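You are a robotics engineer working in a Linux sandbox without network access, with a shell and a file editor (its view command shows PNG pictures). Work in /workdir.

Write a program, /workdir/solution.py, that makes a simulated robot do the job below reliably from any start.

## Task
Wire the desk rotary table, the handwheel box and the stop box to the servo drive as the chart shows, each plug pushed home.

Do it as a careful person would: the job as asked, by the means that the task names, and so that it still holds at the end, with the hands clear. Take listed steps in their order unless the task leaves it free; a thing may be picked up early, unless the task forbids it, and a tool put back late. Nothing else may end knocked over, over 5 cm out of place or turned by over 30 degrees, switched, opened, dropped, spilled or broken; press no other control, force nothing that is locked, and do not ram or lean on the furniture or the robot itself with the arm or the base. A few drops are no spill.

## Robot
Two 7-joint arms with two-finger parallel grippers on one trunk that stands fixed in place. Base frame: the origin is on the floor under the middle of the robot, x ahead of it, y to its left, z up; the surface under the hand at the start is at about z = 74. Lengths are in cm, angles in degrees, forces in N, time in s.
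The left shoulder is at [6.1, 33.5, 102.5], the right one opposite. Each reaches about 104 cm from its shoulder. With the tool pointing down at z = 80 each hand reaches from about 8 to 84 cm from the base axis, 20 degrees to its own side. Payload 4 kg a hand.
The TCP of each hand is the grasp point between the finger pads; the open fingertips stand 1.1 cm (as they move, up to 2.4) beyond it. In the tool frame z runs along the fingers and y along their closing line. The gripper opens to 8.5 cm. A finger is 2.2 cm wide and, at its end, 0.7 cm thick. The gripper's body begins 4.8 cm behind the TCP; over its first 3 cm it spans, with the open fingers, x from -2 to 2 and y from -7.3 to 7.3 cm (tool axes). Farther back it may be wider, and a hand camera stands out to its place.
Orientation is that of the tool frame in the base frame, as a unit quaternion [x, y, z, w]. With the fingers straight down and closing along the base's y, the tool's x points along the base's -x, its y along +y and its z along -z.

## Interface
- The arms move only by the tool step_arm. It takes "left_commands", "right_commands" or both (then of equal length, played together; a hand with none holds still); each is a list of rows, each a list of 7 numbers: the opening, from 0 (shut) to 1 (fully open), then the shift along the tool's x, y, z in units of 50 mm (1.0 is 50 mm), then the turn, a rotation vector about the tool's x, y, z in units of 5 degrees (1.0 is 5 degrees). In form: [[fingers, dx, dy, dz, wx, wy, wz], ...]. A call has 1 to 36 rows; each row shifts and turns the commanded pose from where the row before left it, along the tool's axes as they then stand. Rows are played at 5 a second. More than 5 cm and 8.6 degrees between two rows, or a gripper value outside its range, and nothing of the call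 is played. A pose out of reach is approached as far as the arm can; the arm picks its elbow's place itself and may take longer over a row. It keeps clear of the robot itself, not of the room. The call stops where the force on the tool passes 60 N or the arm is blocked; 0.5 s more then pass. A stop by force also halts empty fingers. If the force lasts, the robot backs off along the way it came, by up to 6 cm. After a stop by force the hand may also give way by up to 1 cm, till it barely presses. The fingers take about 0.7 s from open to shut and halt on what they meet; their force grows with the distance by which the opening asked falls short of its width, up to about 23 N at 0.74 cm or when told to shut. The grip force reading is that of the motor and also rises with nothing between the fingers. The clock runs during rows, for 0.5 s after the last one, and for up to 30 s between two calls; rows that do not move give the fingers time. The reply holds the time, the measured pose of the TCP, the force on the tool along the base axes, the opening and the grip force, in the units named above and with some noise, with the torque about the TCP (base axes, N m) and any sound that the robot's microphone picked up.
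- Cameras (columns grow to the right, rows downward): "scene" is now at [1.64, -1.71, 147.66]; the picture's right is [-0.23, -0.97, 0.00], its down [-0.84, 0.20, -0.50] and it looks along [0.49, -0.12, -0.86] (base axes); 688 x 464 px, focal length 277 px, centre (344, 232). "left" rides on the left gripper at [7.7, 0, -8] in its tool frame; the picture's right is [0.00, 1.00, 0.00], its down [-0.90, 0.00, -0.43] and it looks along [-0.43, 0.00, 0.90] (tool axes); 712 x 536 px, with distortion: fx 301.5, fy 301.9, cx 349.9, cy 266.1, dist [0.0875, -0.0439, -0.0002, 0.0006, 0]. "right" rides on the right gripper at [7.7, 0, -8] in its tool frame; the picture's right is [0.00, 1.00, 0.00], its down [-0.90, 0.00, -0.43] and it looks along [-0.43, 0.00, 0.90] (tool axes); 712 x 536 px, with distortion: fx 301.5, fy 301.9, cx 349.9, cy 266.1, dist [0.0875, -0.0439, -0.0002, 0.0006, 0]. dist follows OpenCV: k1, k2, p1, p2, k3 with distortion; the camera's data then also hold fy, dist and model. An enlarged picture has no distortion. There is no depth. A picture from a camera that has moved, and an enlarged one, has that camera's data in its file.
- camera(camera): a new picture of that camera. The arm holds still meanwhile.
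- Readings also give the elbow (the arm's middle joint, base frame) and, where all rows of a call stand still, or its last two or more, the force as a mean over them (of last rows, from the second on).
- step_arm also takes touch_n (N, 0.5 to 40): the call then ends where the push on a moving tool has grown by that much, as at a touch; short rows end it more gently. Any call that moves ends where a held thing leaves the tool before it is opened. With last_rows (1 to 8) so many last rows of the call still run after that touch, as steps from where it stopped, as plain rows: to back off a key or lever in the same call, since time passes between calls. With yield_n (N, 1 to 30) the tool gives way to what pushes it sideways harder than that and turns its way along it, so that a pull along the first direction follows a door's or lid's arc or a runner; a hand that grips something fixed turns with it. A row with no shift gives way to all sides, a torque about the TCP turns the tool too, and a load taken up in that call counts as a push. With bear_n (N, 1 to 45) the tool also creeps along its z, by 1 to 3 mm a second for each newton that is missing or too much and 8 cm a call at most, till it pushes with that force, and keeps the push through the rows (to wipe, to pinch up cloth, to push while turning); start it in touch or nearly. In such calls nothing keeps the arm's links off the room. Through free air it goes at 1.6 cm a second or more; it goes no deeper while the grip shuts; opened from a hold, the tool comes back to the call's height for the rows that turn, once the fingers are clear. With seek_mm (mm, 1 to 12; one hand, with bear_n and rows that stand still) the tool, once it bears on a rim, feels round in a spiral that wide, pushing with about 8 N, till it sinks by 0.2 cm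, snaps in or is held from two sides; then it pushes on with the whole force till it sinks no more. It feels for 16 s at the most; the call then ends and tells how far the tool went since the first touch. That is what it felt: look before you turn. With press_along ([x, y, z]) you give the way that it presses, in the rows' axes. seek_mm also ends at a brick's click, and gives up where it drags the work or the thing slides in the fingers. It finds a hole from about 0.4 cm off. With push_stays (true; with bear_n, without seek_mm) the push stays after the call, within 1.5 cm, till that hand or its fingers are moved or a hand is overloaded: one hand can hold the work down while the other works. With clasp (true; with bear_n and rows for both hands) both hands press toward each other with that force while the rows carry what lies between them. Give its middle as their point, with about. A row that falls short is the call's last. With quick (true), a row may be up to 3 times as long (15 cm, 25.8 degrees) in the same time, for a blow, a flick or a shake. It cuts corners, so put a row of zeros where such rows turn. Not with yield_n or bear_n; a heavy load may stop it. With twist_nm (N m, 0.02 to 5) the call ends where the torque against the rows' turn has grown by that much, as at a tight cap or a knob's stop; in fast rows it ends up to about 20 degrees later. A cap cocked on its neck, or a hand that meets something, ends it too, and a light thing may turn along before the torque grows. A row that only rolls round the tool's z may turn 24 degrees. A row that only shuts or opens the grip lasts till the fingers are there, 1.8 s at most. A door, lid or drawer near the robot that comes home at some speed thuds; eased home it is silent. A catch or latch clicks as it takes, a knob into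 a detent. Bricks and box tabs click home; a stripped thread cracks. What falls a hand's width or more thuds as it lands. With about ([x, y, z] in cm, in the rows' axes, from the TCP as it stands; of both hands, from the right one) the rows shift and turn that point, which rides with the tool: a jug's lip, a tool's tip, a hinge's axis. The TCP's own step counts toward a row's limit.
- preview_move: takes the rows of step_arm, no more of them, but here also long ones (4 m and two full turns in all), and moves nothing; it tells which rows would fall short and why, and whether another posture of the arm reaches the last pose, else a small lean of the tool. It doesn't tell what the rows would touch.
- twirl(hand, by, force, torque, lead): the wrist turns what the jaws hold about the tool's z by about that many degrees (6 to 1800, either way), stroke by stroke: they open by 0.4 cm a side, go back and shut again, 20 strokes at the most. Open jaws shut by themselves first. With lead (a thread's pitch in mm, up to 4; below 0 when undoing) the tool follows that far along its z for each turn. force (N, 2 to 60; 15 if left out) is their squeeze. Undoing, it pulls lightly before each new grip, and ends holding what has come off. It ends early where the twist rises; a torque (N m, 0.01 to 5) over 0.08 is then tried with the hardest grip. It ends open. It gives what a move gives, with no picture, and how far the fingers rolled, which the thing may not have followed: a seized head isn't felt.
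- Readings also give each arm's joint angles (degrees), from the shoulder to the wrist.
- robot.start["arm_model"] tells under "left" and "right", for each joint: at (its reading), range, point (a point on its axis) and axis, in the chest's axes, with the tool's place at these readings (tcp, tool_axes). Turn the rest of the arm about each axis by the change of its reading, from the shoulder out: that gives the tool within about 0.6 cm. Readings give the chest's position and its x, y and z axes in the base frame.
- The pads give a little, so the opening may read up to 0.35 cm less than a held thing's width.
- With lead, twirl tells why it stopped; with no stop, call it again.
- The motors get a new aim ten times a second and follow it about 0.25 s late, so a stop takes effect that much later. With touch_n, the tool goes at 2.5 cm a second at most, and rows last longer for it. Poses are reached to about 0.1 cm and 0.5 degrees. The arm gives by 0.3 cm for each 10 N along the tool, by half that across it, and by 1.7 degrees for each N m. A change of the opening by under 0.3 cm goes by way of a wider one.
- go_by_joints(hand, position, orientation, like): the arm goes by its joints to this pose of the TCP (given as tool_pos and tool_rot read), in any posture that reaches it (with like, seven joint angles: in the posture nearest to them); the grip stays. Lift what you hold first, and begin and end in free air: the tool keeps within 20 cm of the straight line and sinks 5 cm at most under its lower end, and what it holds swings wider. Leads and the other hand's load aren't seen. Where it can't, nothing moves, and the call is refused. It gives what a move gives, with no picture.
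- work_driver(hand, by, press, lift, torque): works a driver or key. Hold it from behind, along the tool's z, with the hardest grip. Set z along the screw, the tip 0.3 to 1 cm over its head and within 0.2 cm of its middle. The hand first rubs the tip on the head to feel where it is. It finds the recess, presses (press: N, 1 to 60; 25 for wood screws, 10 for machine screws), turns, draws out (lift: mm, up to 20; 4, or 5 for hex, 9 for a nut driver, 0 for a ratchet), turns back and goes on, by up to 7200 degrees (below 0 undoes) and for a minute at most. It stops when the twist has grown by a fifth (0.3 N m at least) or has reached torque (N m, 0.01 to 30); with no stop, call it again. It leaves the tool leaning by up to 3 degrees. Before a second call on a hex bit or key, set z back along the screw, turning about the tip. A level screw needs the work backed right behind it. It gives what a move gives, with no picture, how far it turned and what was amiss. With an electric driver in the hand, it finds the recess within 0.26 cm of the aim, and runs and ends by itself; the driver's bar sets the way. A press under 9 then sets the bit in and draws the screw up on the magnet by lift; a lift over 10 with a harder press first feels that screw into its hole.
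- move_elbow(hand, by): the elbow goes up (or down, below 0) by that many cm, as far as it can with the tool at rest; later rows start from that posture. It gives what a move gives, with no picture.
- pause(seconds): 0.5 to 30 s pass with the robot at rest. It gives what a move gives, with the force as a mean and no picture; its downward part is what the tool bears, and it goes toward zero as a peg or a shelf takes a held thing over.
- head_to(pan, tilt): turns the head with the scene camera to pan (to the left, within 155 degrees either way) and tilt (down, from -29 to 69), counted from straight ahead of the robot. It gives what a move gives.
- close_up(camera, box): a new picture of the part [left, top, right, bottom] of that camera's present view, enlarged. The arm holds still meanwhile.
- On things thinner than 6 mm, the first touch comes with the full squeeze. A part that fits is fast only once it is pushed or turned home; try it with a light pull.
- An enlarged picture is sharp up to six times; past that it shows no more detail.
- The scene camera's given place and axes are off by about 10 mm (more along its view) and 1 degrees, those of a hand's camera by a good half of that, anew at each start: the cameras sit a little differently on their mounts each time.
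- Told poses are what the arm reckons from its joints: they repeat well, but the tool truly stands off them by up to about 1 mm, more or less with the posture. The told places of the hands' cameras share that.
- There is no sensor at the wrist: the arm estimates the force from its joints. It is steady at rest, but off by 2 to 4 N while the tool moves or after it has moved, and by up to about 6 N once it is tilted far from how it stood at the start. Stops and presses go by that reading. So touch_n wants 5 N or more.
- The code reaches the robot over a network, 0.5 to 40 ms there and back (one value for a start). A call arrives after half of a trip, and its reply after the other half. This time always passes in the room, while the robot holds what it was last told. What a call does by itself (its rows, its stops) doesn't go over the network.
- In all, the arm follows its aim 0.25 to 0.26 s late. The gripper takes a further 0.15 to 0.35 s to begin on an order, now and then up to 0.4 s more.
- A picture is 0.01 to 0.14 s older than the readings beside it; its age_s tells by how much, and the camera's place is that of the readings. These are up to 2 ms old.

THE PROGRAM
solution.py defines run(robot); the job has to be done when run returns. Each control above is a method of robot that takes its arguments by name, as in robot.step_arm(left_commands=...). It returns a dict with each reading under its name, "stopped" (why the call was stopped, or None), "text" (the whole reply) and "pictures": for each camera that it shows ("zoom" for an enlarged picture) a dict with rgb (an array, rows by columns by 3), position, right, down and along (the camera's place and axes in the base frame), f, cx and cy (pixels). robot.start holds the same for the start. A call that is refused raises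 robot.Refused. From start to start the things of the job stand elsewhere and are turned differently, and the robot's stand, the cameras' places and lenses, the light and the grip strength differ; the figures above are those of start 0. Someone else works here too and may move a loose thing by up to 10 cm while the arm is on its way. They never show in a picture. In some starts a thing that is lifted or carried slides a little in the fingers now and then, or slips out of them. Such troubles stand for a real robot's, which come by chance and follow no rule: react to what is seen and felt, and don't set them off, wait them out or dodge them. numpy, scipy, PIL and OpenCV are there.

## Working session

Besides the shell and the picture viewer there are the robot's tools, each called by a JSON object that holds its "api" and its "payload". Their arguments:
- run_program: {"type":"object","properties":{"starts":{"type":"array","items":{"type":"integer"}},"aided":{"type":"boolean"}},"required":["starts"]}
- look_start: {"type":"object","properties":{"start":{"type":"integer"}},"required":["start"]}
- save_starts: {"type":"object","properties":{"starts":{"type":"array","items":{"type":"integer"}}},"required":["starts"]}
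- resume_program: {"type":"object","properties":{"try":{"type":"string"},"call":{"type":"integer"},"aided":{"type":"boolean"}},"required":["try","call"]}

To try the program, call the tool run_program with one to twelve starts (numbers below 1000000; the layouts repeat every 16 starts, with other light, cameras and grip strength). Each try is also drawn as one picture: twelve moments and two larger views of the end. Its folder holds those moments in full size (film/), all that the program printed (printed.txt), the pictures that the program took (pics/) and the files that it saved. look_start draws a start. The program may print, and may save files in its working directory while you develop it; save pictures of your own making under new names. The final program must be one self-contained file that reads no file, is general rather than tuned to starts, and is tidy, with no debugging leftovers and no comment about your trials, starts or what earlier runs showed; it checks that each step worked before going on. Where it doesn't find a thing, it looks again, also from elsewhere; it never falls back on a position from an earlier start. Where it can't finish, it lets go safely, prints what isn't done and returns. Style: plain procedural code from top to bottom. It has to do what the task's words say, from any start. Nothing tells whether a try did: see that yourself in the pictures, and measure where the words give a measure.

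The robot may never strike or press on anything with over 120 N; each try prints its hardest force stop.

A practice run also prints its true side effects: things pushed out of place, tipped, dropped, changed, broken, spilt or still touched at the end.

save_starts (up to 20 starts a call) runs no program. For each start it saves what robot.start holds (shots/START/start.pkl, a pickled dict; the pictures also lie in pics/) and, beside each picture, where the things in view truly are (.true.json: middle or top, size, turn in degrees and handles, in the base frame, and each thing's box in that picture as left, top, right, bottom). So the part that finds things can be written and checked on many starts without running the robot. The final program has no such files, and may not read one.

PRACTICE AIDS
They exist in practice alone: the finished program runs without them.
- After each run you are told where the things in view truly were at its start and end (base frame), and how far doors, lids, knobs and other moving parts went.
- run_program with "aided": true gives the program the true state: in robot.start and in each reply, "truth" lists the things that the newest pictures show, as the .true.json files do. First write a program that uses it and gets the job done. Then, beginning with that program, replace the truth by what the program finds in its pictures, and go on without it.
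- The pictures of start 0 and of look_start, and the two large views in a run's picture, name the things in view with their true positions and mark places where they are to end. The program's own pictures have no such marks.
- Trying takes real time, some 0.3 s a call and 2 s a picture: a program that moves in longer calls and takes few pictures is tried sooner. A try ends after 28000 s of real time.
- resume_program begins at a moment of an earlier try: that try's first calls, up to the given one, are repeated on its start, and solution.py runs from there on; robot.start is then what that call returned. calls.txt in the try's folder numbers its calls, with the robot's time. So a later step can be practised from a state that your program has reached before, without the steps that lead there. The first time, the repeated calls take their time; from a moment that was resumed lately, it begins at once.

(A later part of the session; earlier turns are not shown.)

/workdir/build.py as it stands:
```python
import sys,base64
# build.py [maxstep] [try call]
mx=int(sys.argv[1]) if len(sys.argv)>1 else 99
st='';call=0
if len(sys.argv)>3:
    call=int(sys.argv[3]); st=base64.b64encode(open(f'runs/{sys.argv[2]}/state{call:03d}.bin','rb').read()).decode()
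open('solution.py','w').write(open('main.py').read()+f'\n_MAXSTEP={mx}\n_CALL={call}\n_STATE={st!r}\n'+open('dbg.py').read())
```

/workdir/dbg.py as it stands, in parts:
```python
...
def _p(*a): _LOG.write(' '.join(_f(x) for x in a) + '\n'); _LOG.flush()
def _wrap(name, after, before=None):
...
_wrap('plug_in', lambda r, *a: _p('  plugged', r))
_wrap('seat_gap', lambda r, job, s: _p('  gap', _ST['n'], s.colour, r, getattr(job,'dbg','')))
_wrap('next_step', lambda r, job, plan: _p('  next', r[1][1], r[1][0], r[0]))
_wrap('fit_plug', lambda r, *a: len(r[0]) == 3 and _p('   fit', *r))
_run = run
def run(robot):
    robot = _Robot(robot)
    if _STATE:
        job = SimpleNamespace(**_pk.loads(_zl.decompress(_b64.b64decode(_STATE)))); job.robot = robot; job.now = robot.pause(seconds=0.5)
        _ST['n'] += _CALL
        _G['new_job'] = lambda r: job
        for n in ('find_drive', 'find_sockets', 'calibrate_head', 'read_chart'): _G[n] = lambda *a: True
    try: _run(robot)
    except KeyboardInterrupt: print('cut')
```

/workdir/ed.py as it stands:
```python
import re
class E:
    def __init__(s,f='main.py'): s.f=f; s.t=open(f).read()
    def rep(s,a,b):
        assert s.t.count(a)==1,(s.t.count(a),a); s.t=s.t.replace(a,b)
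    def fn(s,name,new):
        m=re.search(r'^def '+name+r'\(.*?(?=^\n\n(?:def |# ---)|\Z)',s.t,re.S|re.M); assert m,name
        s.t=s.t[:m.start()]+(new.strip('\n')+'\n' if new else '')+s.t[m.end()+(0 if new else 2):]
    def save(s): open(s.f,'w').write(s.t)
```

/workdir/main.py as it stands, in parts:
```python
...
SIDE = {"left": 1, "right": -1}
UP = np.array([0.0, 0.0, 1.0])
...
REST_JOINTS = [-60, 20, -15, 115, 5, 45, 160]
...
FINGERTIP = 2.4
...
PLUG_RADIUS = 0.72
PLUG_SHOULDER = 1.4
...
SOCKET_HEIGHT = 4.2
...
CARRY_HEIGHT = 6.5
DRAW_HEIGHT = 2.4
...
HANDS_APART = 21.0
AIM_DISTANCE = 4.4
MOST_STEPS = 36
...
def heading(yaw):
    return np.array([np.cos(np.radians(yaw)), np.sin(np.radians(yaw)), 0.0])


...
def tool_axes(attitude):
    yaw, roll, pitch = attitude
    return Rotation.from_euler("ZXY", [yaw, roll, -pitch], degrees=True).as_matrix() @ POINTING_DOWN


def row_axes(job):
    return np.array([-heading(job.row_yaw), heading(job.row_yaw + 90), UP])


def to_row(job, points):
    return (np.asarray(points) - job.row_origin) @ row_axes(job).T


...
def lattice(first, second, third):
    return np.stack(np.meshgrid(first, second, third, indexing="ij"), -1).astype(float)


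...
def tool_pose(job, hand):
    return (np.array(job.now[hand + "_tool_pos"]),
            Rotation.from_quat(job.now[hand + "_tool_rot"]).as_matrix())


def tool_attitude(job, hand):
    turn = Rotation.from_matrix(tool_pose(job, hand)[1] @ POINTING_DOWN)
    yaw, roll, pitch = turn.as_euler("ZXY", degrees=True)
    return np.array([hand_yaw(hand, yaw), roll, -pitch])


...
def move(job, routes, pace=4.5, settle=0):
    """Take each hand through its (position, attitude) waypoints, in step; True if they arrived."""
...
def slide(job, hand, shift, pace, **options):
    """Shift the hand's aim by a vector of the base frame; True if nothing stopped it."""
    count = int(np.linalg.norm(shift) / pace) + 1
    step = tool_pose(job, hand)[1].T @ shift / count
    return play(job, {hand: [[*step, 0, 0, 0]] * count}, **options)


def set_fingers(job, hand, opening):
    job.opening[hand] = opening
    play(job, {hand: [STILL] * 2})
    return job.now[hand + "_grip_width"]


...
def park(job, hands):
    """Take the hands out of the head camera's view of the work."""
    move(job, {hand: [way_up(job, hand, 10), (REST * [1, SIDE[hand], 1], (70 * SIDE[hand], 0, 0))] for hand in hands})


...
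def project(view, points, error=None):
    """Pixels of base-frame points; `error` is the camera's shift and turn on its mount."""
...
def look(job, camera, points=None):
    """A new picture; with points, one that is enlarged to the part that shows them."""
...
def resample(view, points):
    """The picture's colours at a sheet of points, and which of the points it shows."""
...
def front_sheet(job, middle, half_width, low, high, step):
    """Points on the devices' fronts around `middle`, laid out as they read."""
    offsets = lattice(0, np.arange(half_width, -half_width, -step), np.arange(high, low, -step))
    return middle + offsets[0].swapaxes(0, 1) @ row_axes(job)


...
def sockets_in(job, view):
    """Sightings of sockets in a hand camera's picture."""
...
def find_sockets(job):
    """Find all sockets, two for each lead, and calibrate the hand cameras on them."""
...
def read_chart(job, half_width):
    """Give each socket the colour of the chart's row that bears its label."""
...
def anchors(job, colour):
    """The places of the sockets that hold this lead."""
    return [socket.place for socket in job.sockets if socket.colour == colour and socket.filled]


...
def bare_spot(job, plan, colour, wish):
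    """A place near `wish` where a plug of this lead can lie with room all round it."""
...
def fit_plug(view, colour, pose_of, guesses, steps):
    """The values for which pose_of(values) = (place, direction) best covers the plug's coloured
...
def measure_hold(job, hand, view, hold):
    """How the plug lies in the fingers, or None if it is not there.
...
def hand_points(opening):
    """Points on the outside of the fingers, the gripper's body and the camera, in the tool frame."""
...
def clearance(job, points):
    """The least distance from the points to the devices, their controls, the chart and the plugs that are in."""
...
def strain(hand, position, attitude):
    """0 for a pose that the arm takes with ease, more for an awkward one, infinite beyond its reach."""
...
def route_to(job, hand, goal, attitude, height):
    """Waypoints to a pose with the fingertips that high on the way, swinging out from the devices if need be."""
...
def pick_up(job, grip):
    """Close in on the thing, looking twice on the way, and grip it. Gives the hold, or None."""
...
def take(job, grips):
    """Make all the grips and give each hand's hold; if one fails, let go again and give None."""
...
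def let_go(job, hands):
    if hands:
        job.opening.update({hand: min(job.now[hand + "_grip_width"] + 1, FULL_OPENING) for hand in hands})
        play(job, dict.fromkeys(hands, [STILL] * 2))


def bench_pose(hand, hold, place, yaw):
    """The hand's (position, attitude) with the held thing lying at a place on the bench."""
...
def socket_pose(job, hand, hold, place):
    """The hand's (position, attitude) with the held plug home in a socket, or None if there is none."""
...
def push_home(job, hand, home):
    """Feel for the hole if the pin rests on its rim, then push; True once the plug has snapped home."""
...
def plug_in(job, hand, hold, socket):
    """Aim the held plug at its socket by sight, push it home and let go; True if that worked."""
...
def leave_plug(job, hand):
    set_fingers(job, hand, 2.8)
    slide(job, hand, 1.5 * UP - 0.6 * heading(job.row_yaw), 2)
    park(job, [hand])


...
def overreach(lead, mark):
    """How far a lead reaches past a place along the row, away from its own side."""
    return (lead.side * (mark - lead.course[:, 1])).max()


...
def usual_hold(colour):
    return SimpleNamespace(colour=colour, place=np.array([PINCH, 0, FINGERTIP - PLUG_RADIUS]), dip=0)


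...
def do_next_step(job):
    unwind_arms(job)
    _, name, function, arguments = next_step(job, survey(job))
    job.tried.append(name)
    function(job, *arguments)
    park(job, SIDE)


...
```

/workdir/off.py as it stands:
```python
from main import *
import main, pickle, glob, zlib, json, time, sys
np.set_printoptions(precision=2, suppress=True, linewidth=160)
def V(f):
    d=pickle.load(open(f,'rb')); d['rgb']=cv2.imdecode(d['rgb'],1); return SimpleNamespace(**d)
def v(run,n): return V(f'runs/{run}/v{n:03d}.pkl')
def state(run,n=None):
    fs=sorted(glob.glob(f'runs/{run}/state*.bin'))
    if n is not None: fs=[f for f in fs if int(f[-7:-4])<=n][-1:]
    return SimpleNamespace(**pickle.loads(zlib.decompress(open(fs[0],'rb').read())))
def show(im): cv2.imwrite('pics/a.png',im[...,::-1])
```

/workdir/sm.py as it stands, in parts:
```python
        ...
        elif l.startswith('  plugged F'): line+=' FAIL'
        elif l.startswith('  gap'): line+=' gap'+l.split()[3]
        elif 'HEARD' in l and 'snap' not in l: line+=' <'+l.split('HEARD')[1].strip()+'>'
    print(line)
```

```bash
cd /workdir; cat > e1.py <<'EOF'
from ed import E
e=E()
e.rep('''The program finds the sockets with the hand cameras, pairs them by matching their labels with the
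words on the chart, draws each lead to its own side of the bench so that the leads cannot wind
round each other, pushes the plugs home one by one and at last looks at every plug again.
''','''The program finds the sockets with the hand cameras and pairs them by matching their labels with the
words on the chart. Then, looking afresh before every step, it lays the leads apart so that they
cannot wind round each other, carries each lead to its sockets with one plug in each hand, pushes
the plugs in till they snap and checks by sight that they sit home.
''')
e.rep("PINCH = -0.55","PINCH = -0.65")
e.rep("AIM_DISTANCE = 4.4\n","AIM_DISTANCE = 4.4\nSEATED_GAP = 0.2\n")
e.fn('unwind_arms','''
def unwind_arms(job):
    """Bring each parked arm into the posture from which it reaches across the bench."""
    for hand in SIDE:
        if np.abs(np.subtract(job.now[hand + "_joint angles"], REST_JOINTS)).max() > 60:
            slide(job, hand, 15 * UP, 4.5)
            try:
                job.now = job.robot.go_by_joints(hand=hand, position=list(job.now[hand + "_tool_pos"]),
                                                 orientation=list(job.now[hand + "_tool_rot"]), like=REST_JOINTS)
            except job.robot.Refused:
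                print(f"The {hand} arm keeps its posture.")
            park(job, [hand])
''')
e.rep('''def sockets_in(job, view):
    """Sightings of sockets in a hand camera's picture."""
    step = 0.05
    points = front_sheet(job, job.row_origin, 45, -1, 9, step)''','''def sockets_in(job, view, leeway):
    """Sightings of sockets in a picture that may show them too high or too low by `leeway`."""
    step = 0.05
    points = front_sheet(job, job.row_origin + SOCKET_HEIGHT * UP, 45, -leeway, leeway, step)''')
e.rep("for sighting in sockets_in(job, view)]","for sighting in sockets_in(job, view, 5)]")
e.fn('calibrate_head','''
def calibrate_head(job):
    """Make the head camera agree with the hands on the sockets of the light boxes; True if it does."""
    places = np.array([socket.place for socket in job.sockets if not socket.on_drive])
    view = look(job, "scene", places[:, None] + lattice((-8, 8), (-8, 8), 0).reshape(-1, 3))
    sightings = sockets_in(job, view, 10)
    candidates = [[seen.pixel for seen in sightings if np.linalg.norm(seen.place - place) < 9] for place in places]

    def misfit(error, pixels):
        return np.append(project(view, places, error) - pixels, error)

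    fits = [least_squares(misfit, np.zeros(6), args=(pixels,)) for pixels in itertools.product(*candidates)]
    best = min(fits, key=lambda fit: fit.cost, default=None)
    if best is None or best.cost > 30:
        return False
    view.error[:] = best.x
    return True
''')
e.rep('''            socket.colour = order[row]
    return True''','''            socket.colour = order[row]
    job.chart_order = order
    return True''')
e.fn('carry','''
def carry(job, holds, goals, height):
    """Lift what the hands hold, leaving the lead a little slack, and take it to the given poses.

    True if they arrived. A hand that has lost its hold is parked and struck from `holds`.
    """
    routes = {}
    for hand in holds:
        route = route_to(job, hand, *goals[hand], height)
        slack = -1.2 * heading(tool_attitude(job, hand)[0]) * (height > DRAW_HEIGHT)
        routes[hand] = [(place + slack, attitude) for place, attitude in route[:2]] + route[2:]
    arrived = move(job, routes, pace=2.5)
    strike_lost(job, holds)
    return arrived


def is_holding(job, hand, hold):
    return abs(job.now[hand + "_grip_width"] - hold.width) < 0.3


def strike_lost(job, holds):
    for hand in [hand for hand, hold in holds.items() if not is_holding(job, hand, hold)]:
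        del holds[hand]
        let_go(job, [hand])
        park(job, [hand])
''')
e.rep('''    if abs(set_fingers(job, hand, 0) - 2 * thing.radius + 0.05) > 0.33:
        set_fingers(job, hand, grip.opening)
        return None
    position, axes = tool_pose(job, hand)
    place = axes.T @ (thing.place - (PLUG_RADIUS - thing.radius) * UP - position)
    return SimpleNamespace(colour=thing.colour, place=place * [1, 0, 1], dip=grip.attitude[2])''','''    width = set_fingers(job, hand, 0)
    if abs(width - 2 * thing.radius + 0.05) > 0.33:
        set_fingers(job, hand, grip.opening)
        return None
    position, axes = tool_pose(job, hand)
    place = axes.T @ (thing.place - (PLUG_RADIUS - thing.radius) * UP - position)
    slide(job, hand, 0.4 * UP, 1)
    return SimpleNamespace(colour=thing.colour, place=place * [1, 0, 1], dip=grip.attitude[2], width=width)''')
e.rep('''        hold = pick_up(job, grip)
        if hold is None:
            job.failures.append((grip.hand, grip.thing.place))
            let_go(job, holds)
            return None
        holds[grip.hand] = hold
    return holds''','''        hold = pick_up(job, grip)
        if hold is None:
            job.failures.append((grip.hand, grip.thing.place))
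            break
        holds[grip.hand] = hold
    if sum(is_holding(job, hand, hold) for hand, hold in holds.items()) == len(grips):
        return holds
    let_go(job, holds)
    return None''')
e.rep('''    return SimpleNamespace(colour=hold.colour, place=np.append(values[:2], hold.place[2]), dip=values[2])''',
'''    return SimpleNamespace(colour=hold.colour, place=np.append(values[:2], hold.place[2]), dip=values[2],
                           width=hold.width)''')
e.fn('lay_down','''
def lay_down(job, holds, places, height=CARRY_HEIGHT):
    """Carry what each hand holds to its (place, yaw) on the bench and let go of it there."""
    poses = {hand: bench_pose(hand, hold, *places[hand]) for hand, hold in holds.items()}
    goals = {hand: (position + 1.2 * UP, attitude) for hand, (position, attitude) in poses.items()}
    if not carry(job, holds, goals, height) and 0 < len(holds) < len(goals):
        carry(job, holds, goals, DRAW_HEIGHT)
    for hand in holds:
        slide(job, hand, (poses[hand][0][2] + 0.1 - tool_pose(job, hand)[0][2]) * UP, 0.35, touch_n=7)
    let_go(job, holds)


def put_away(job):
    """Set down whatever the hands hold, where they are, and take them clear."""
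    shut = [hand for hand in SIDE if job.opening[hand] == 0]
    for hand in shut:
        slide(job, hand, (FINGERTIP + 0.3 - to_row(job, tool_pose(job, hand)[0])[2]) * UP, 0.35, touch_n=7)
    let_go(job, shut)
    park(job, SIDE)
''')
e.rep('''        cost = strain(hand, position + 1.5 * heading(job.row_yaw), attitude) + 0.2 * abs(roll)
        if np.isfinite(cost) and clearance(job, position + hand_points(2 * PLUG_RADIUS) @ axes.T) > -0.1:
            options.append((cost, position, attitude))''','''        cost = strain(hand, position + 1.5 * heading(job.row_yaw), attitude) + 0.2 * abs(roll)
        room = clearance(job, position + hand_points(hold.width) @ axes.T)
        if np.isfinite(cost) and room > -0.35:
            options.append((cost + 50 * max(0, -0.1 - room), position, attitude))''')
e.rep('''hold = measure_hold(job, hand, view, hold) if job.now[hand + "_grip_width"] > 1 else None''',
      '''hold = measure_hold(job, hand, view, hold) if is_holding(job, hand, hold) else None''')
e.fn('wire_lead','''
def bring_to_sockets(job, holds, sockets):
    """Carry the held plugs to the fronts of their sockets; True if those that are still held arrived."""
    poses = {hand: socket_pose(job, hand, hold, sockets[hand].place) for hand, hold in holds.items()}
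    if not all(poses.values()):
        return False
    goals = {hand: (home - AIM_DISTANCE * heading(job.row_yaw) + UP, attitude)
             for hand, (home, attitude) in poses.items()}
    if len(goals) == 2:
        (first, _), (second, _) = goals.values()
        second += (second - first) * max(0, HANDS_APART / np.linalg.norm(second - first) - 1)
    if carry(job, holds, goals, CARRY_HEIGHT):
        return True
    # A bent lead springs toward the bench's edge when one end gets away; plugged in, it cannot fall.
    is_bent = any(abs(tool_attitude(job, hand)[0] - job.row_yaw) < 55 for hand in holds)
    return len(holds) < len(goals) and is_bent and carry(job, holds, goals, CARRY_HEIGHT)


def wire_lead(job, plan, grips, sockets):
    """Take the plugs of one lead to their sockets together, then plug in one after the other."""
    holds = take(job, grips)
    sockets = {grip.hand: socket for grip, socket in zip(grips, sockets)}
    if holds and bring_to_sockets(job, holds, sockets):
        for hand, socket in sockets.items():
            if hand in holds and plug_in(job, hand, holds[hand], socket):
                del holds[hand]
            strike_lost(job, holds)
            if len(holds) == 2:
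                aside = [AIM_DISTANCE + 4, SIDE[hand] * HANDS_APART / 2, 4] @ row_axes(job)
                move(job, {hand: [(socket.place + aside, tool_attitude(job, hand))]}, pace=2)
    if holds:
        places = {grip.hand: (grip.thing.place, grip.thing.yaw) for grip in grips}
        for hand, anchor in itertools.product(holds, anchors(job, grips[0].thing.colour)):
            side = np.sign(to_row(job, sockets[hand].place)[1] - to_row(job, anchor)[1])
            wish = anchor + [11, 30 * side, 0] @ row_axes(job)
            places[hand] = bare_spot(job, plan, holds[hand].colour, wish), job.row_yaw + 65 * side
        lay_down(job, holds, places)
    park(job, SIDE)
    for socket in sockets.values():
        check_socket(job, socket)
''')
e.rep('''                           side=side, bits=bits, course=course, loose=not anchors(job, colour), inner=None, outer=None)''',
'''                           side=side, bits=bits, course=course, loose=not anchors(job, colour),
                           done=drive.filled and device.filled, rank=job.chart_order.index(colour),
                           inner=None, outer=None)''')
e.fn('hindrance','''
def hindrance(lead, other):
    """How much another lead speaks against beginning to wire this one now."""
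    if other.side != lead.side:
        out_of_order = 150 * (other.rank < lead.rank and not other.done)
        if other.loose:
            return out_of_order + 40 * (overreach(other, lead.drive_at) > -3)
        return out_of_order + 150 * (overreach(lead, other.drive_at) > 3)
    if other.done:
        return 0
    is_narrower = lead.side * (other.device_at - lead.device_at) < 0
    return 90 if is_narrower else 60 * ((lead.side * (other.course[:, 1] - lead.device_at)).max() < 6)
''')
e.rep("against = 80 * covered + sum(hindrance(lead, other) for other in others)","against = 80 * covered + lead.loose * sum(hindrance(lead, other) for other in others)")
e.rep("steps.append((150 if grip else 65 + 0.2 * against,","steps.append((against + 150 if grip else 65 + 0.2 * against,")
e.rep("FINGERTIP - PLUG_RADIUS]), dip=0)","FINGERTIP - PLUG_RADIUS]), dip=0,\n                           width=2 * PLUG_RADIUS)")
e.fn('seat_gap','''
def seat_gap(job, camera, socket):
    """How far from home this camera sees the plug in a socket; infinite if it sees none there."""
    inward = heading(job.row_yaw)

    def pose_of(shift):
        return socket.place + [shift[0] + PLUG_SHOULDER, shift[1], 0] @ row_axes(job), inward

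    view = look(job, camera, socket.place + lattice((-3, 7), (-4, 4), 0) @ row_axes(job))
    (gap, aside), share = fit_plug(view, socket.colour, pose_of, [(0, 0), (0.4, 0), (0.8, 0)], (0.15, 0.1))
    along = np.linspace((-2.3, -0.8), (-1.8, 0.6), 7).T
    boot, body = np.median(resample(view, pose_of((gap, aside))[0] + along[..., None] * inward)[0].max(2), 1)
    return gap if share > 0.6 and boot < 0.6 * body and abs(gap) < 1.3 and abs(aside) < 0.5 else np.inf
''')
e.fn('check_plugs','''
def check_socket(job, socket):
    """See whether a socket has its plug, from nearer if in doubt, and push home one that stands out."""
    gap = seat_gap(job, "scene", socket)
    if (gap < SEATED_GAP) if socket.filled else np.isinf(gap):
        return
    was_filled, socket.filled = socket.filled, False
    hand = "left" if socket.place[1] > 0 else "right"
    home, attitude = socket_pose(job, hand, usual_hold(socket.colour), socket.place)
    job.opening[hand] = 2.8
    above = home - 4.5 * tool_axes(attitude)[:, 2] - heading(job.row_yaw)
    if move(job, {hand: route_to(job, hand, above, attitude, CARRY_HEIGHT)}, settle=1):
        gap = seat_gap(job, hand, socket)
        socket.filled = gap < SEATED_GAP
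        if SEATED_GAP <= gap < np.inf and move(job, {hand: [(home - gap * heading(job.row_yaw), attitude)]}, pace=1):
            set_fingers(job, hand, 0)
            job.heard = ""
            socket.filled = push_home(job, hand, home) or seat_gap(job, hand, socket) < 2 * SEATED_GAP
            leave_plug(job, hand)
    else:
        socket.filled = was_filled
    park(job, [hand])
''')
e.fn('wire_up','''
def look_around(job, search):
    """Try a search with the head camera from several attitudes; True if one of them worked."""
    for pan, tilt in ((0, 55), (12, 50), (-12, 50), (0, 42)):
        job.now = job.robot.head_to(pan=pan, tilt=tilt)
        look(job, "scene")
        if search(job):
            return True
    return False


def learn_wiring(job):
    return calibrate_head(job) and any(read_chart(job, half_width) for half_width in (32, 42, 55))


def wire_up(job):
    """Do the whole job; gives what is not done, or None."""
    park(job, SIDE)
    unwind_arms(job)
    if not look_around(job, find_drive):
        return "the servo drive was not found, so nothing is wired"
    if not find_sockets(job):
        return "the sockets were not all found, so nothing is wired"
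    if not look_around(job, learn_wiring):
        return "the chart could not be matched with the sockets, so nothing is wired"
    for _ in range(MOST_STEPS):
        try:
            do_next_step(job)
            if all(socket.filled for socket in job.sockets):
                for socket in job.sockets:
                    check_socket(job, socket)
        except (job.robot.Refused, ValueError, TypeError, cv2.error) as error:
            print(f"A step was broken off: {error}")
            put_away(job)
        if all(socket.filled for socket in job.sockets):
            return None
    return "no plug is home in " + ", ".join(
        f"the {'drive' if socket.on_drive else 'device'} socket of the {socket.colour} lead"
        for socket in job.sockets if not socket.filled)
''')
e.rep('''rgb, shown = resample(look(job, "scene"), points)''','''rgb, shown = resample(job.whole_view["scene"], points)''')
e.rep("        tried=[], failures=[], cost_limit=40)","        chart_order=[], tried=[], failures=[], cost_limit=40)")
e.save()
EOF
python3 e1.py && cat > t12.py <<'E'
from off import *
import re
for run in sys.argv[1:]:
    job=state(run); view=v(run,26); view.error=np.zeros(6)
    main.look=lambda *a: view
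    t=time.time(); ok=main.calibrate_head(job); err=view.error.copy()
    out=[]
    ns=[int(l.split()[1]) for l in open(f'runs/{run}/log.txt') if l.startswith('  gap')]
    empty=[main.seat_gap(job,'scene',s) for s in job.sockets]
    for n,s in zip(ns,job.sockets):
        view=v(run,n); view.error=err; out.append(main.seat_gap(job,'scene',s))
    print(run,ok,err,np.array(out),np.array(empty),round(time.time()-t,1))
E
python3 t12.py $(ls runs | grep ^012)
```

```text
012_start1 True [-0.25  0.11  1.66 -0.47 -0.13 -1.02] [-0.09 -0.09 -0.12 -0.09 -0.11 -0.08 -0.07 -0.1 ] [inf inf inf inf inf inf inf inf] 1.1
012_start12 True [ 0.18  0.53 -1.63 -0.74  1.15  0.01] [-0.04 -0.12 -0.07 -0.07 -0.1  -0.09 -0.06 -0.15] [inf inf inf inf inf inf inf inf] 1.0
012_start13 True [ 0.77  0.59  0.81 -0.84  0.84  0.54] [-0.11 -0.07 -0.09 -0.09 -0.1  -0.07 -0.07 -0.13] [inf inf inf inf inf inf inf inf] 1.0
012_start3 True [ 0.02 -0.12  0.24  0.18  0.12  0.58] [-0.05 -0.07 -0.07 -0.1  -0.09 -0.09 -0.06 -0.1 ] [inf inf inf inf inf inf inf inf] 1.0
012_start5 True [ 0.2  -0.09  2.05 -0.22 -0.15 -0.27] [-0.1  -0.07 -0.11 -0.08  0.02 -0.13 -0.06  0.03] [inf inf inf inf inf inf inf inf] 1.0
012_start7 True [-0.02  0.11  1.62 -0.11  0.55 -1.  ] [] [inf inf inf inf inf inf inf inf] 0.7
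012_start8 True [ 0.15 -0.04 -0.01  0.07  0.44  0.48] [-0.1  -0.08 -0.08 -0.1  -0.13 -0.08 -0.1  -0.14] [inf inf inf inf inf inf inf inf] 1.0
012_start9 True [-0.    0.12 -1.41 -0.13  0.04  0.42] [-0.11 -0.1  -0.09 -0.11 -0.1  -0.09 -0.12 -0.19] [inf inf inf inf inf inf inf inf] 1.0
```

```bash
cd /workdir; cat > e2.py <<'EOF'
from ed import E
e=E()
e.rep("seat_gap(job, hand, socket) < 2 * SEATED_GAP","seat_gap(job, hand, socket) < 1.5 * SEATED_GAP")
e.save()
d=E('dbg.py')
d.rep("lambda r, job, s: _p('  gap', _ST['n'], s.colour, r, getattr(job,'dbg','')))","lambda r, job, c, s: _p('  gap', _ST['n'], s.colour, r, c))")
d.rep("for n in ('find_drive', 'find_sockets', 'calibrate_head', 'read_chart')","for n in ('look_around', 'find_sockets')")
d.rep("_run = run","_wrap('put_away', None, lambda job: _p('  HEARD EXC', __import__('traceback').format_exc()))\n_run = run")
d.save()
s=E('sm.py')
s.rep("""elif l.startswith('  gap'): line+=' gap'+l.split()[3]""","""elif l.startswith('  gap'):
            if abs(float(l.split()[3])+0.08)>0.15 or 'scene' not in l: line+=' gap'+l.split()[3]+l.split()[4][0]
        elif l.startswith('    .') and re.search(r'row \\d+:',l) and 'changed by as' not in l: line+=' {'+l[l.index('row '):].strip()[:60]+'}'""")
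s.save()
EOF
python3 e2.py; cp main.py main_v5.py; python3 build.py 20; python3 -c "import solution"
```

```text
(no output)
```

{"api": "run_program", "payload": {"starts": [16,18,20,22,23,26,27,30,31,37], "aided": true}}

```text
start 16: the program ran to its end; ended at 391 s after 285 calls; force stops 0; side effects: none; picture: runs/013_start16/film.png
truly, at the start (base frame, cm): orange lead middle [43.0, -11.6, 74.3]; orange plug middle [46.2, 10.4, 74.7], turned -9.0 degrees; orange plug middle [41.6, -33.7, 74.7], turned 1.0 degrees; green lead middle [40.3, -1.5, 74.3]; green plug middle [45.2, 20.2, 74.7], turned -13.0 degrees; green plug middle [35.7, -23.2, 74.7], turned -13.0 degrees; blue lead middle [39.1, -18.7, 74.3]; blue plug middle [39.8, 3.5, 74.7], turned 77.0 degrees; blue plug middle [38.9, -40.9, 74.7], turned 2.0 degrees; yellow lead middle [27.9, -21.8, 74.3]; yellow plug middle [29.9, 0.4, 74.7], turned -5.0 degrees; yellow plug middle [26.1, -43.9, 74.7], turned -5.0 degrees; wiring chart middle [70.5, -7.4, 91.4], turned -80.0 degrees
truly, at the end (base frame, cm): orange lead middle [37.1, 3.5, 76.5]; orange plug middle [47.7, 15.1, 78.2], turned -127.0 degrees; orange plug middle [47.7, -8.0, 78.1], turned 8.0 degrees; green lead middle [36.1, 3.5, 76.0]; green plug middle [47.7, 8.9, 78.2], turned -54.0 degrees; green plug middle [47.7, -2.0, 78.2], turned 46.0 degrees; blue lead middle [36.1, -25.0, 76.1]; blue plug middle [47.7, -20.0, 78.2], turned -106.0 degrees; blue plug middle [47.7, -30.5, 78.2], turned 91.0 degrees; yellow lead middle [37.8, -27.3, 76.8]; yellow plug middle [47.7, -14.0, 78.2], turned 85.0 degrees; yellow plug middle [47.7, -40.7, 78.2], turned 91.0 degrees; magnet rotor middle [31.5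, 50.0, 76.1], turned -90.0 degrees; motor stator middle [42.5, 71.0, 77.6], turned -90.0 degrees; new disc middle [39.5, -76.0, 76.2], turned -90.0 degrees; disc carrier middle [39.5, -76.0, 75.1], turned -90.0 degrees
All plugs are home.

start 18: the program ran to its end; ended at 394 s after 291 calls; force stops 0; side effects: none; picture: runs/013_start18/film.png
truly, at the start (base frame, cm): orange lead middle [48.3, -10.9, 74.4]; orange plug middle [46.8, 11.2, 74.8], turned 96.0 degrees; orange plug middle [49.0, -33.1, 74.7], turned 2.0 degrees; green lead middle [47.2, 0.4, 74.3]; green plug middle [49.2, 22.5, 74.7], turned -5.0 degrees; green plug middle [45.4, -21.8, 74.7], turned -6.0 degrees; blue lead middle [37.4, -12.5, 74.3]; blue plug middle [38.2, 9.7, 74.7], turned -2.0 degrees; blue plug middle [37.0, -34.7, 74.7], turned -2.0 degrees; yellow lead middle [30.0, -16.2, 74.3]; yellow plug middle [29.1, 5.9, 74.7], turned 2.0 degrees; yellow plug middle [31.2, -38.4, 74.7], turned 2.0 degrees; wiring chart middle [73.6, 1.5, 91.4], turned -85.0 degrees
truly, at the end (base frame, cm): orange lead middle [42.1, 8.4, 76.5]; orange plug middle [52.7, 20.1, 78.2], turned -149.0 degrees; orange plug middle [52.7, -3.0, 78.2], turned 24.0 degrees; green lead middle [41.2, 8.1, 76.0]; green plug middle [52.7, 13.9, 78.2], turned -96.0 degrees; green plug middle [52.7, 3.0, 78.2], turned 82.0 degrees; blue lead middle [41.0, -20.1, 76.0]; blue plug middle [52.7, -15.0, 78.2], turned 109.0 degrees; blue plug middle [52.7, -25.5, 78.2], turned 0.0 degrees; yellow lead middle [42.8, -22.3, 76.7]; yellow plug middle [52.7, -9.0, 78.2], turned 154.0 degrees; yellow plug middle [52.7, -35.7, 78.2], turned 73.0 degrees; magnet rotor middle [36.5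, 55.0, 76.1], turned -90.0 degrees; new disc middle [44.5, -71.0, 76.2], turned -90.0 degrees; disc carrier middle [44.5, -71.0, 75.1], turned -90.0 degrees; cracked disc middle [34.5, -79.0, 74.8], turned -90.0 degrees
All plugs are home.

start 20: the program ran to its end; ended at 392 s after 285 calls; force stops 0; side effects: none; picture: runs/013_start20/film.png
truly, at the start (base frame, cm): orange lead middle [52.8, -8.7, 74.3]; orange plug middle [54.1, 13.2, 74.7], turned 10.0 degrees; orange plug middle [49.1, -30.5, 74.7], turned -10.0 degrees; green lead middle [51.3, 8.3, 74.3]; green plug middle [54.3, 30.3, 74.7], turned -6.0 degrees; green plug middle [46.2, -13.2, 74.7], turned -21.0 degrees; blue lead middle [42.6, -3.4, 74.3]; blue plug middle [41.4, 18.8, 74.7], turned 3.0 degrees; blue plug middle [44.1, -25.5, 74.7], turned 3.0 degrees; yellow lead middle [33.4, -6.5, 74.3]; yellow plug middle [33.3, 15.7, 74.7], turned 0.0 degrees; yellow plug middle [33.7, -28.7, 74.7], turned 0.0 degrees; wiring chart middle [80.4, -13.9, 91.4], turned -98.0 degrees
truly, at the end (base frame, cm): orange lead middle [47.1, 8.4, 76.5]; orange plug middle [57.7, 20.1, 78.2], turned 99.0 degrees; orange plug middle [57.7, -3.0, 78.2], turned 35.0 degrees; green lead middle [46.0, 8.3, 76.0]; green plug middle [57.7, 13.9, 78.2], turned 173.0 degrees; green plug middle [57.7, 3.0, 78.2], turned 8.0 degrees; blue lead middle [46.1, -20.1, 76.0]; blue plug middle [57.7, -15.0, 78.2], turned 91.0 degrees; blue plug middle [57.7, -25.5, 78.2], turned -43.0 degrees; yellow lead middle [47.8, -22.3, 76.7]; yellow plug middle [57.7, -9.0, 78.2], turned 167.0 degrees; yellow plug middle [57.7, -35.7, 78.2], turned 37.0 degrees; magnet rotor middle [41.5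, 55.0, 76.1], turned -90.0 degrees; cracked disc middle [39.5, -79.0, 74.8], turned -90.0 degrees; new disc middle [49.5, -71.0, 76.2], turned -90.0 degrees; disc carrier middle [49.5, -71.0, 75.1], turned -90.0 degrees
All plugs are home.

start 22: the program ran to its end; ended at 455 s after 326 calls; force stops 0; side effects: none; picture: runs/013_start22/film.png
truly, at the start (base frame, cm): orange lead middle [43.4, -15.7, 74.3]; orange plug middle [44.5, 6.5, 74.7], turned -3.0 degrees; orange plug middle [42.5, -37.9, 74.7], turned -3.0 degrees; green lead middle [36.3, -5.5, 74.3]; green plug middle [32.9, 16.4, 74.7], turned 9.0 degrees; green plug middle [39.9, -27.2, 74.7], turned 7.0 degrees; blue lead middle [33.7, -13.3, 74.4]; blue plug middle [35.7, 8.5, 74.7], turned 7.0 degrees; blue plug middle [35.1, -34.9, 74.7], turned 17.0 degrees; yellow lead middle [26.9, -24.4, 74.3]; yellow plug middle [29.7, -2.4, 74.7], turned -8.0 degrees; yellow plug middle [24.3, -46.4, 74.7], turned -8.0 degrees; wiring chart middle [74.2, -7.7, 91.4], turned -93.0 degrees
truly, at the end (base frame, cm): orange lead middle [37.2, 3.3, 75.9]; orange plug middle [47.6, 15.0, 78.1], turned 153.0 degrees; orange plug middle [47.7, -8.0, 78.2], turned -25.0 degrees; green lead middle [36.3, 3.7, 76.0]; green plug middle [47.7, 8.9, 78.2], turned -90.0 degrees; green plug middle [47.7, -2.0, 78.2], turned -90.0 degrees; blue lead middle [36.1, -25.1, 76.0]; blue plug middle [47.7, -20.0, 78.2], turned 139.0 degrees; blue plug middle [47.7, -30.5, 78.1], turned 2.0 degrees; yellow lead middle [37.8, -27.3, 76.7]; yellow plug middle [47.7, -14.0, 78.2], turned 127.0 degrees; yellow plug middle [47.7, -40.7, 78.2], turned -30.0 degrees; magnet rotor middle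 [31.5, 50.0, 76.1], turned -90.0 degrees; motor stator middle [42.5, 71.0, 77.6], turned -90.0 degrees; new disc middle [39.5, -76.0, 76.2], turned -90.0 degrees; disc carrier middle [39.5, -76.0, 75.1], turned -90.0 degrees
All plugs are home.

start 23: the program ran to its end; ended at 386 s after 291 calls; force stops 0; side effects: none; picture: runs/013_start23/film.png
truly, at the start (base frame, cm): orange lead middle [44.6, 20.8, 74.3]; orange plug middle [46.7, 42.8, 74.7], turned -5.0 degrees; orange plug middle [42.8, -1.3, 74.7], turned -5.0 degrees; green lead middle [38.6, 21.4, 74.3]; green plug middle [41.7, 43.4, 74.7], turned -8.0 degrees; green plug middle [35.8, -0.6, 74.7], turned -8.0 degrees; blue lead middle [44.9, 4.2, 74.3]; blue plug middle [43.1, 26.2, 74.8], turned 94.0 degrees; blue plug middle [45.4, -18.0, 74.7], turned 1.0 degrees; yellow lead middle [30.4, -2.0, 74.3]; yellow plug middle [25.1, 19.6, 74.7], turned 14.0 degrees; yellow plug middle [36.0, -23.5, 74.7], turned 14.0 degrees; wiring chart middle [73.3, 9.4, 91.4], turned -95.0 degrees
truly, at the end (base frame, cm): orange lead middle [41.2, 24.6, 75.7]; orange plug middle [47.7, 35.1, 78.2], turned 179.0 degrees; orange plug middle [47.7, 12.0, 78.2], turned -38.0 degrees; green lead middle [36.0, 23.3, 76.1]; green plug middle [47.7, 28.9, 78.1], turned 169.0 degrees; green plug middle [47.7, 18.0, 78.2], turned -8.0 degrees; blue lead middle [36.0, -5.1, 76.0]; blue plug middle [47.7, 0.0, 78.2], turned 178.0 degrees; blue plug middle [47.7, -10.5, 78.2], turned 35.0 degrees; yellow lead middle [37.8, -7.3, 76.7]; yellow plug middle [47.7, 6.0, 78.2], turned -174.0 degrees; yellow plug middle [47.7, -20.7, 78.2], turned 69.0 degrees; cracked disc middle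 [29.5, -64.0, 74.8], turned -90.0 degrees; new disc middle [39.5, -56.0, 76.2], turned -90.0 degrees; magnet rotor middle [31.5, 70.0, 76.1], turned -90.0 degrees; disc carrier middle [39.5, -56.0, 75.1], turned -90.0 degrees
All plugs are home.

start 26: the program ran to its end; ended at 112 s after 72 calls; force stops 0; side effects: none; picture: runs/013_start26/film.png
truly, at the start (base frame, cm): orange lead middle [45.7, 3.7, 74.3]; orange plug middle [46.6, 25.8, 74.8], turned 85.0 degrees; orange plug middle [44.8, -18.5, 74.7], turned -3.0 degrees; green lead middle [47.8, 22.6, 74.3]; green plug middle [54.5, 43.8, 74.7], turned -19.0 degrees; green plug middle [41.2, 1.3, 74.7], turned -19.0 degrees; blue lead middle [35.7, 13.9, 74.3]; blue plug middle [33.5, 35.9, 74.7], turned 6.0 degrees; blue plug middle [38.2, -8.2, 74.7], turned 6.0 degrees; yellow lead middle [31.4, -3.6, 74.3]; yellow plug middle [32.3, 18.5, 74.7], turned -3.0 degrees; yellow plug middle [30.7, -25.8, 74.7], turned -3.0 degrees; wiring chart middle [75.2, 19.2, 91.4], turned -83.0 degrees
truly, at the end (base frame, cm): orange lead middle [45.7, 3.7, 74.3]; orange plug middle [46.6, 25.8, 74.8], turned 85.0 degrees; orange plug middle [44.8, -18.5, 74.7], turned -3.0 degrees; green lead middle [47.8, 22.6, 74.3]; green plug middle [54.5, 43.8, 74.7], turned -19.0 degrees; green plug middle [41.2, 1.3, 74.7], turned -19.0 degrees; blue lead middle [35.7, 13.9, 74.3]; blue plug middle [33.5, 35.9, 74.7], turned 6.0 degrees; blue plug middle [38.2, -8.2, 74.7], turned 6.0 degrees; yellow lead middle [31.4, -3.6, 74.3]; yellow plug middle [32.3, 18.5, 74.7], turned -3.0 degrees; yellow plug middle [30.7, -25.8, 74.7], turned -3.0 degrees; cracked disc middle [34.5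, -64.0, 74.8], turned -90.0 degrees; magnet rotor middle [36.5, 70.0, 76.1], turned -90.0 degrees; new disc middle [44.5, -56.0, 76.2], turned -90.0 degrees; disc carrier middle [44.5, -56.0, 75.1], turned -90.0 degrees
Not done: the sockets were not all found, so nothing is wired.

start 27: the program ran to its end; ended at 560 s after 413 calls; force stops 0; side effects: none; picture: runs/013_start27/film.png
truly, at the start (base frame, cm): orange lead middle [43.3, -15.7, 74.3]; orange plug middle [43.1, 6.4, 74.8], turned 89.0 degrees; orange plug middle [44.5, -37.7, 74.7], turned 1.0 degrees; green lead middle [38.6, 10.4, 74.5]; green plug middle [33.6, 31.6, 74.7], turned 16.0 degrees; green plug middle [47.5, -9.6, 74.8], turned 114.0 degrees; blue lead middle [44.5, -2.3, 74.4]; blue plug middle [44.8, 19.7, 74.7], turned 1.0 degrees; blue plug middle [46.1, -24.3, 74.7], turned 7.0 degrees; yellow lead middle [28.1, -7.9, 74.3]; yellow plug middle [30.9, 14.1, 74.7], turned -8.0 degrees; yellow plug middle [25.4, -30.0, 74.7], turned -8.0 degrees; wiring chart middle [69.2, -6.3, 91.4], turned -92.0 degrees
truly, at the end (base frame, cm): orange lead middle [37.2, 8.5, 76.1]; orange plug middle [47.7, 20.1, 78.2], turned -150.0 degrees; orange plug middle [47.7, -3.0, 78.2], turned 139.0 degrees; green lead middle [36.1, 7.6, 76.4]; green plug middle [47.7, 13.9, 78.2], turned 90.0 degrees; green plug middle [47.7, 3.0, 78.1], turned 88.0 degrees; blue lead middle [36.1, -20.1, 76.0]; blue plug middle [47.7, -15.0, 78.2], turned 178.0 degrees; blue plug middle [47.7, -25.5, 78.2], turned -68.0 degrees; yellow lead middle [37.8, -22.3, 76.8]; yellow plug middle [47.7, -9.0, 78.1], turned -173.0 degrees; yellow plug middle [47.6, -35.7, 78.3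], turned 131.0 degrees; magnet rotor middle [31.5, 55.0, 76.1], turned -90.0 degrees; new disc middle [39.5, -71.0, 76.2], turned -90.0 degrees; disc carrier middle [39.5, -71.0, 75.1], turned -90.0 degrees; cracked disc middle [29.5, -79.0, 74.8], turned -90.0 degrees
All plugs are home.

start 30: the program ran to its end; ended at 394 s after 285 calls; force stops 0; side effects: none; picture: runs/013_start30/film.png
truly, at the start (base frame, cm): orange lead middle [59.6, 3.3, 74.3]; orange plug middle [59.5, 25.5, 74.7], turned 0.0 degrees; orange plug middle [60.0, -18.9, 74.7], turned 0.0 degrees; green lead middle [50.1, 9.8, 74.3]; green plug middle [50.0, 32.0, 74.7], turned 0.0 degrees; green plug middle [50.5, -12.4, 74.7], turned 0.0 degrees; blue lead middle [47.7, -5.8, 74.3]; blue plug middle [45.4, 16.3, 74.7], turned 6.0 degrees; blue plug middle [50.3, -27.9, 74.7], turned 6.0 degrees; yellow lead middle [55.7, 12.4, 74.3]; yellow plug middle [55.6, 34.6, 74.7], turned 0.0 degrees; yellow plug middle [56.0, -9.8, 74.7], turned 0.0 degrees; wiring chart middle [88.4, 16.4, 91.4], turned -96.0 degrees
truly, at the end (base frame, cm): orange lead middle [52.1, 18.5, 76.6]; orange plug middle [62.7, 30.1, 78.2], turned 56.0 degrees; orange plug middle [62.7, 7.0, 78.2], turned 86.0 degrees; green lead middle [51.0, 18.4, 76.1]; green plug middle [62.7, 23.9, 78.2], turned -104.0 degrees; green plug middle [62.7, 13.0, 78.2], turned 88.0 degrees; blue lead middle [51.0, -10.1, 76.1]; blue plug middle [62.7, -5.0, 78.2], turned -102.0 degrees; blue plug middle [62.7, -15.5, 78.1], turned 6.0 degrees; yellow lead middle [53.0, -12.4, 76.0]; yellow plug middle [62.7, 1.0, 78.2], turned 120.0 degrees; yellow plug middle [62.7, -25.7, 78.2], turned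 -80.0 degrees; magnet rotor middle [46.5, 65.0, 76.1], turned -90.0 degrees; cracked disc middle [44.5, -69.0, 74.8], turned -90.0 degrees; new disc middle [54.5, -61.0, 76.2], turned -90.0 degrees; disc carrier middle [54.5, -61.0, 75.1], turned -90.0 degrees
All plugs are home.

start 31: the program ran to its end; ended at 402 s after 285 calls; force stops 0; side effects: none; picture: runs/013_start31/film.png
truly, at the start (base frame, cm): orange lead middle [59.1, 3.0, 74.3]; orange plug middle [57.4, 25.2, 74.7], turned 4.0 degrees; orange plug middle [61.1, -19.1, 74.7], turned 4.0 degrees; green lead middle [53.4, 10.9, 74.3]; green plug middle [49.8, 32.8, 74.7], turned 9.0 degrees; green plug middle [57.4, -11.0, 74.7], turned 9.0 degrees; blue lead middle [46.3, -5.4, 74.3]; blue plug middle [42.4, 16.5, 74.7], turned 12.0 degrees; blue plug middle [48.3, -27.5, 74.7], turned 1.0 degrees; yellow lead middle [47.9, 7.0, 74.3]; yellow plug middle [44.6, 28.9, 74.7], turned 8.0 degrees; yellow plug middle [50.9, -14.9, 74.7], turned 0.0 degrees
truly, at the end (base frame, cm): orange lead middle [52.1, 23.6, 76.6]; orange plug middle [62.7, 35.1, 78.2], turned -134.0 degrees; orange plug middle [62.7, 12.0, 78.2], turned 87.0 degrees; green lead middle [51.0, 23.4, 76.1]; green plug middle [62.7, 28.9, 78.2], turned -122.0 degrees; green plug middle [62.7, 18.0, 78.2], turned 89.0 degrees; blue lead middle [51.0, -5.1, 76.2]; blue plug middle [62.7, 0.0, 78.2], turned 140.0 degrees; blue plug middle [62.7, -10.5, 78.2], turned 93.0 degrees; yellow lead middle [53.0, -7.3, 76.1]; yellow plug middle [62.7, 6.0, 78.2], turned -32.0 degrees; yellow plug middle [62.7, -20.7, 78.2], turned 35.0 degrees; cracked disc middle [44.5, -64.0, 74.8], turned -90.0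 degrees; magnet rotor middle [46.5, 70.0, 76.1], turned -90.0 degrees; new disc middle [54.5, -56.0, 76.2], turned -90.0 degrees; disc carrier middle [54.5, -56.0, 75.1], turned -90.0 degrees
All plugs are home.

start 37: the program ran to its end; ended at 385 s after 276 calls; force stops 0; side effects: none; picture: runs/013_start37/film.png
truly, at the start (base frame, cm): orange lead middle [60.9, 5.1, 74.3]; orange plug middle [60.6, 27.3, 74.7], turned 1.0 degrees; orange plug middle [61.4, -17.1, 74.7], turned 1.0 degrees; green lead middle [52.9, 6.9, 74.3]; green plug middle [49.9, 28.7, 74.7], turned 10.0 degrees; green plug middle [57.0, -14.9, 74.7], turned 11.0 degrees; blue lead middle [46.7, -16.2, 74.3]; blue plug middle [46.5, 6.0, 74.7], turned 1.0 degrees; blue plug middle [47.2, -38.4, 74.7], turned 1.0 degrees; yellow lead middle [50.4, -2.7, 74.3]; yellow plug middle [48.0, 19.2, 74.7], turned 0.0 degrees; yellow plug middle [55.4, -24.2, 74.7], turned 11.0 degrees
truly, at the end (base frame, cm): orange lead middle [52.1, 8.3, 76.4]; orange plug middle [62.7, 20.1, 78.2], turned -144.0 degrees; orange plug middle [62.7, -3.0, 78.2], turned -87.0 degrees; green lead middle [51.1, 8.7, 76.0]; green plug middle [62.7, 13.9, 78.2], turned -172.0 degrees; green plug middle [62.7, 3.0, 78.2], turned 166.0 degrees; blue lead middle [51.0, -20.2, 76.0]; blue plug middle [62.7, -15.0, 78.2], turned 94.0 degrees; blue plug middle [62.7, -25.5, 78.2], turned 31.0 degrees; yellow lead middle [52.8, -22.3, 76.7]; yellow plug middle [62.7, -9.0, 78.2], turned 97.0 degrees; yellow plug middle [62.7, -35.7, 78.2], turned -3.0 degrees; magnet rotor middle [46.5, 55.0, 76.1], turned -90.0 degrees; cracked disc middle [44.5, -79.0, 74.8], turned -90.0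 degrees; new disc middle [54.5, -71.0, 76.2], turned -90.0 degrees; disc carrier middle [54.5, -71.0, 75.1], turned -90.0 degrees
All plugs are home.
```

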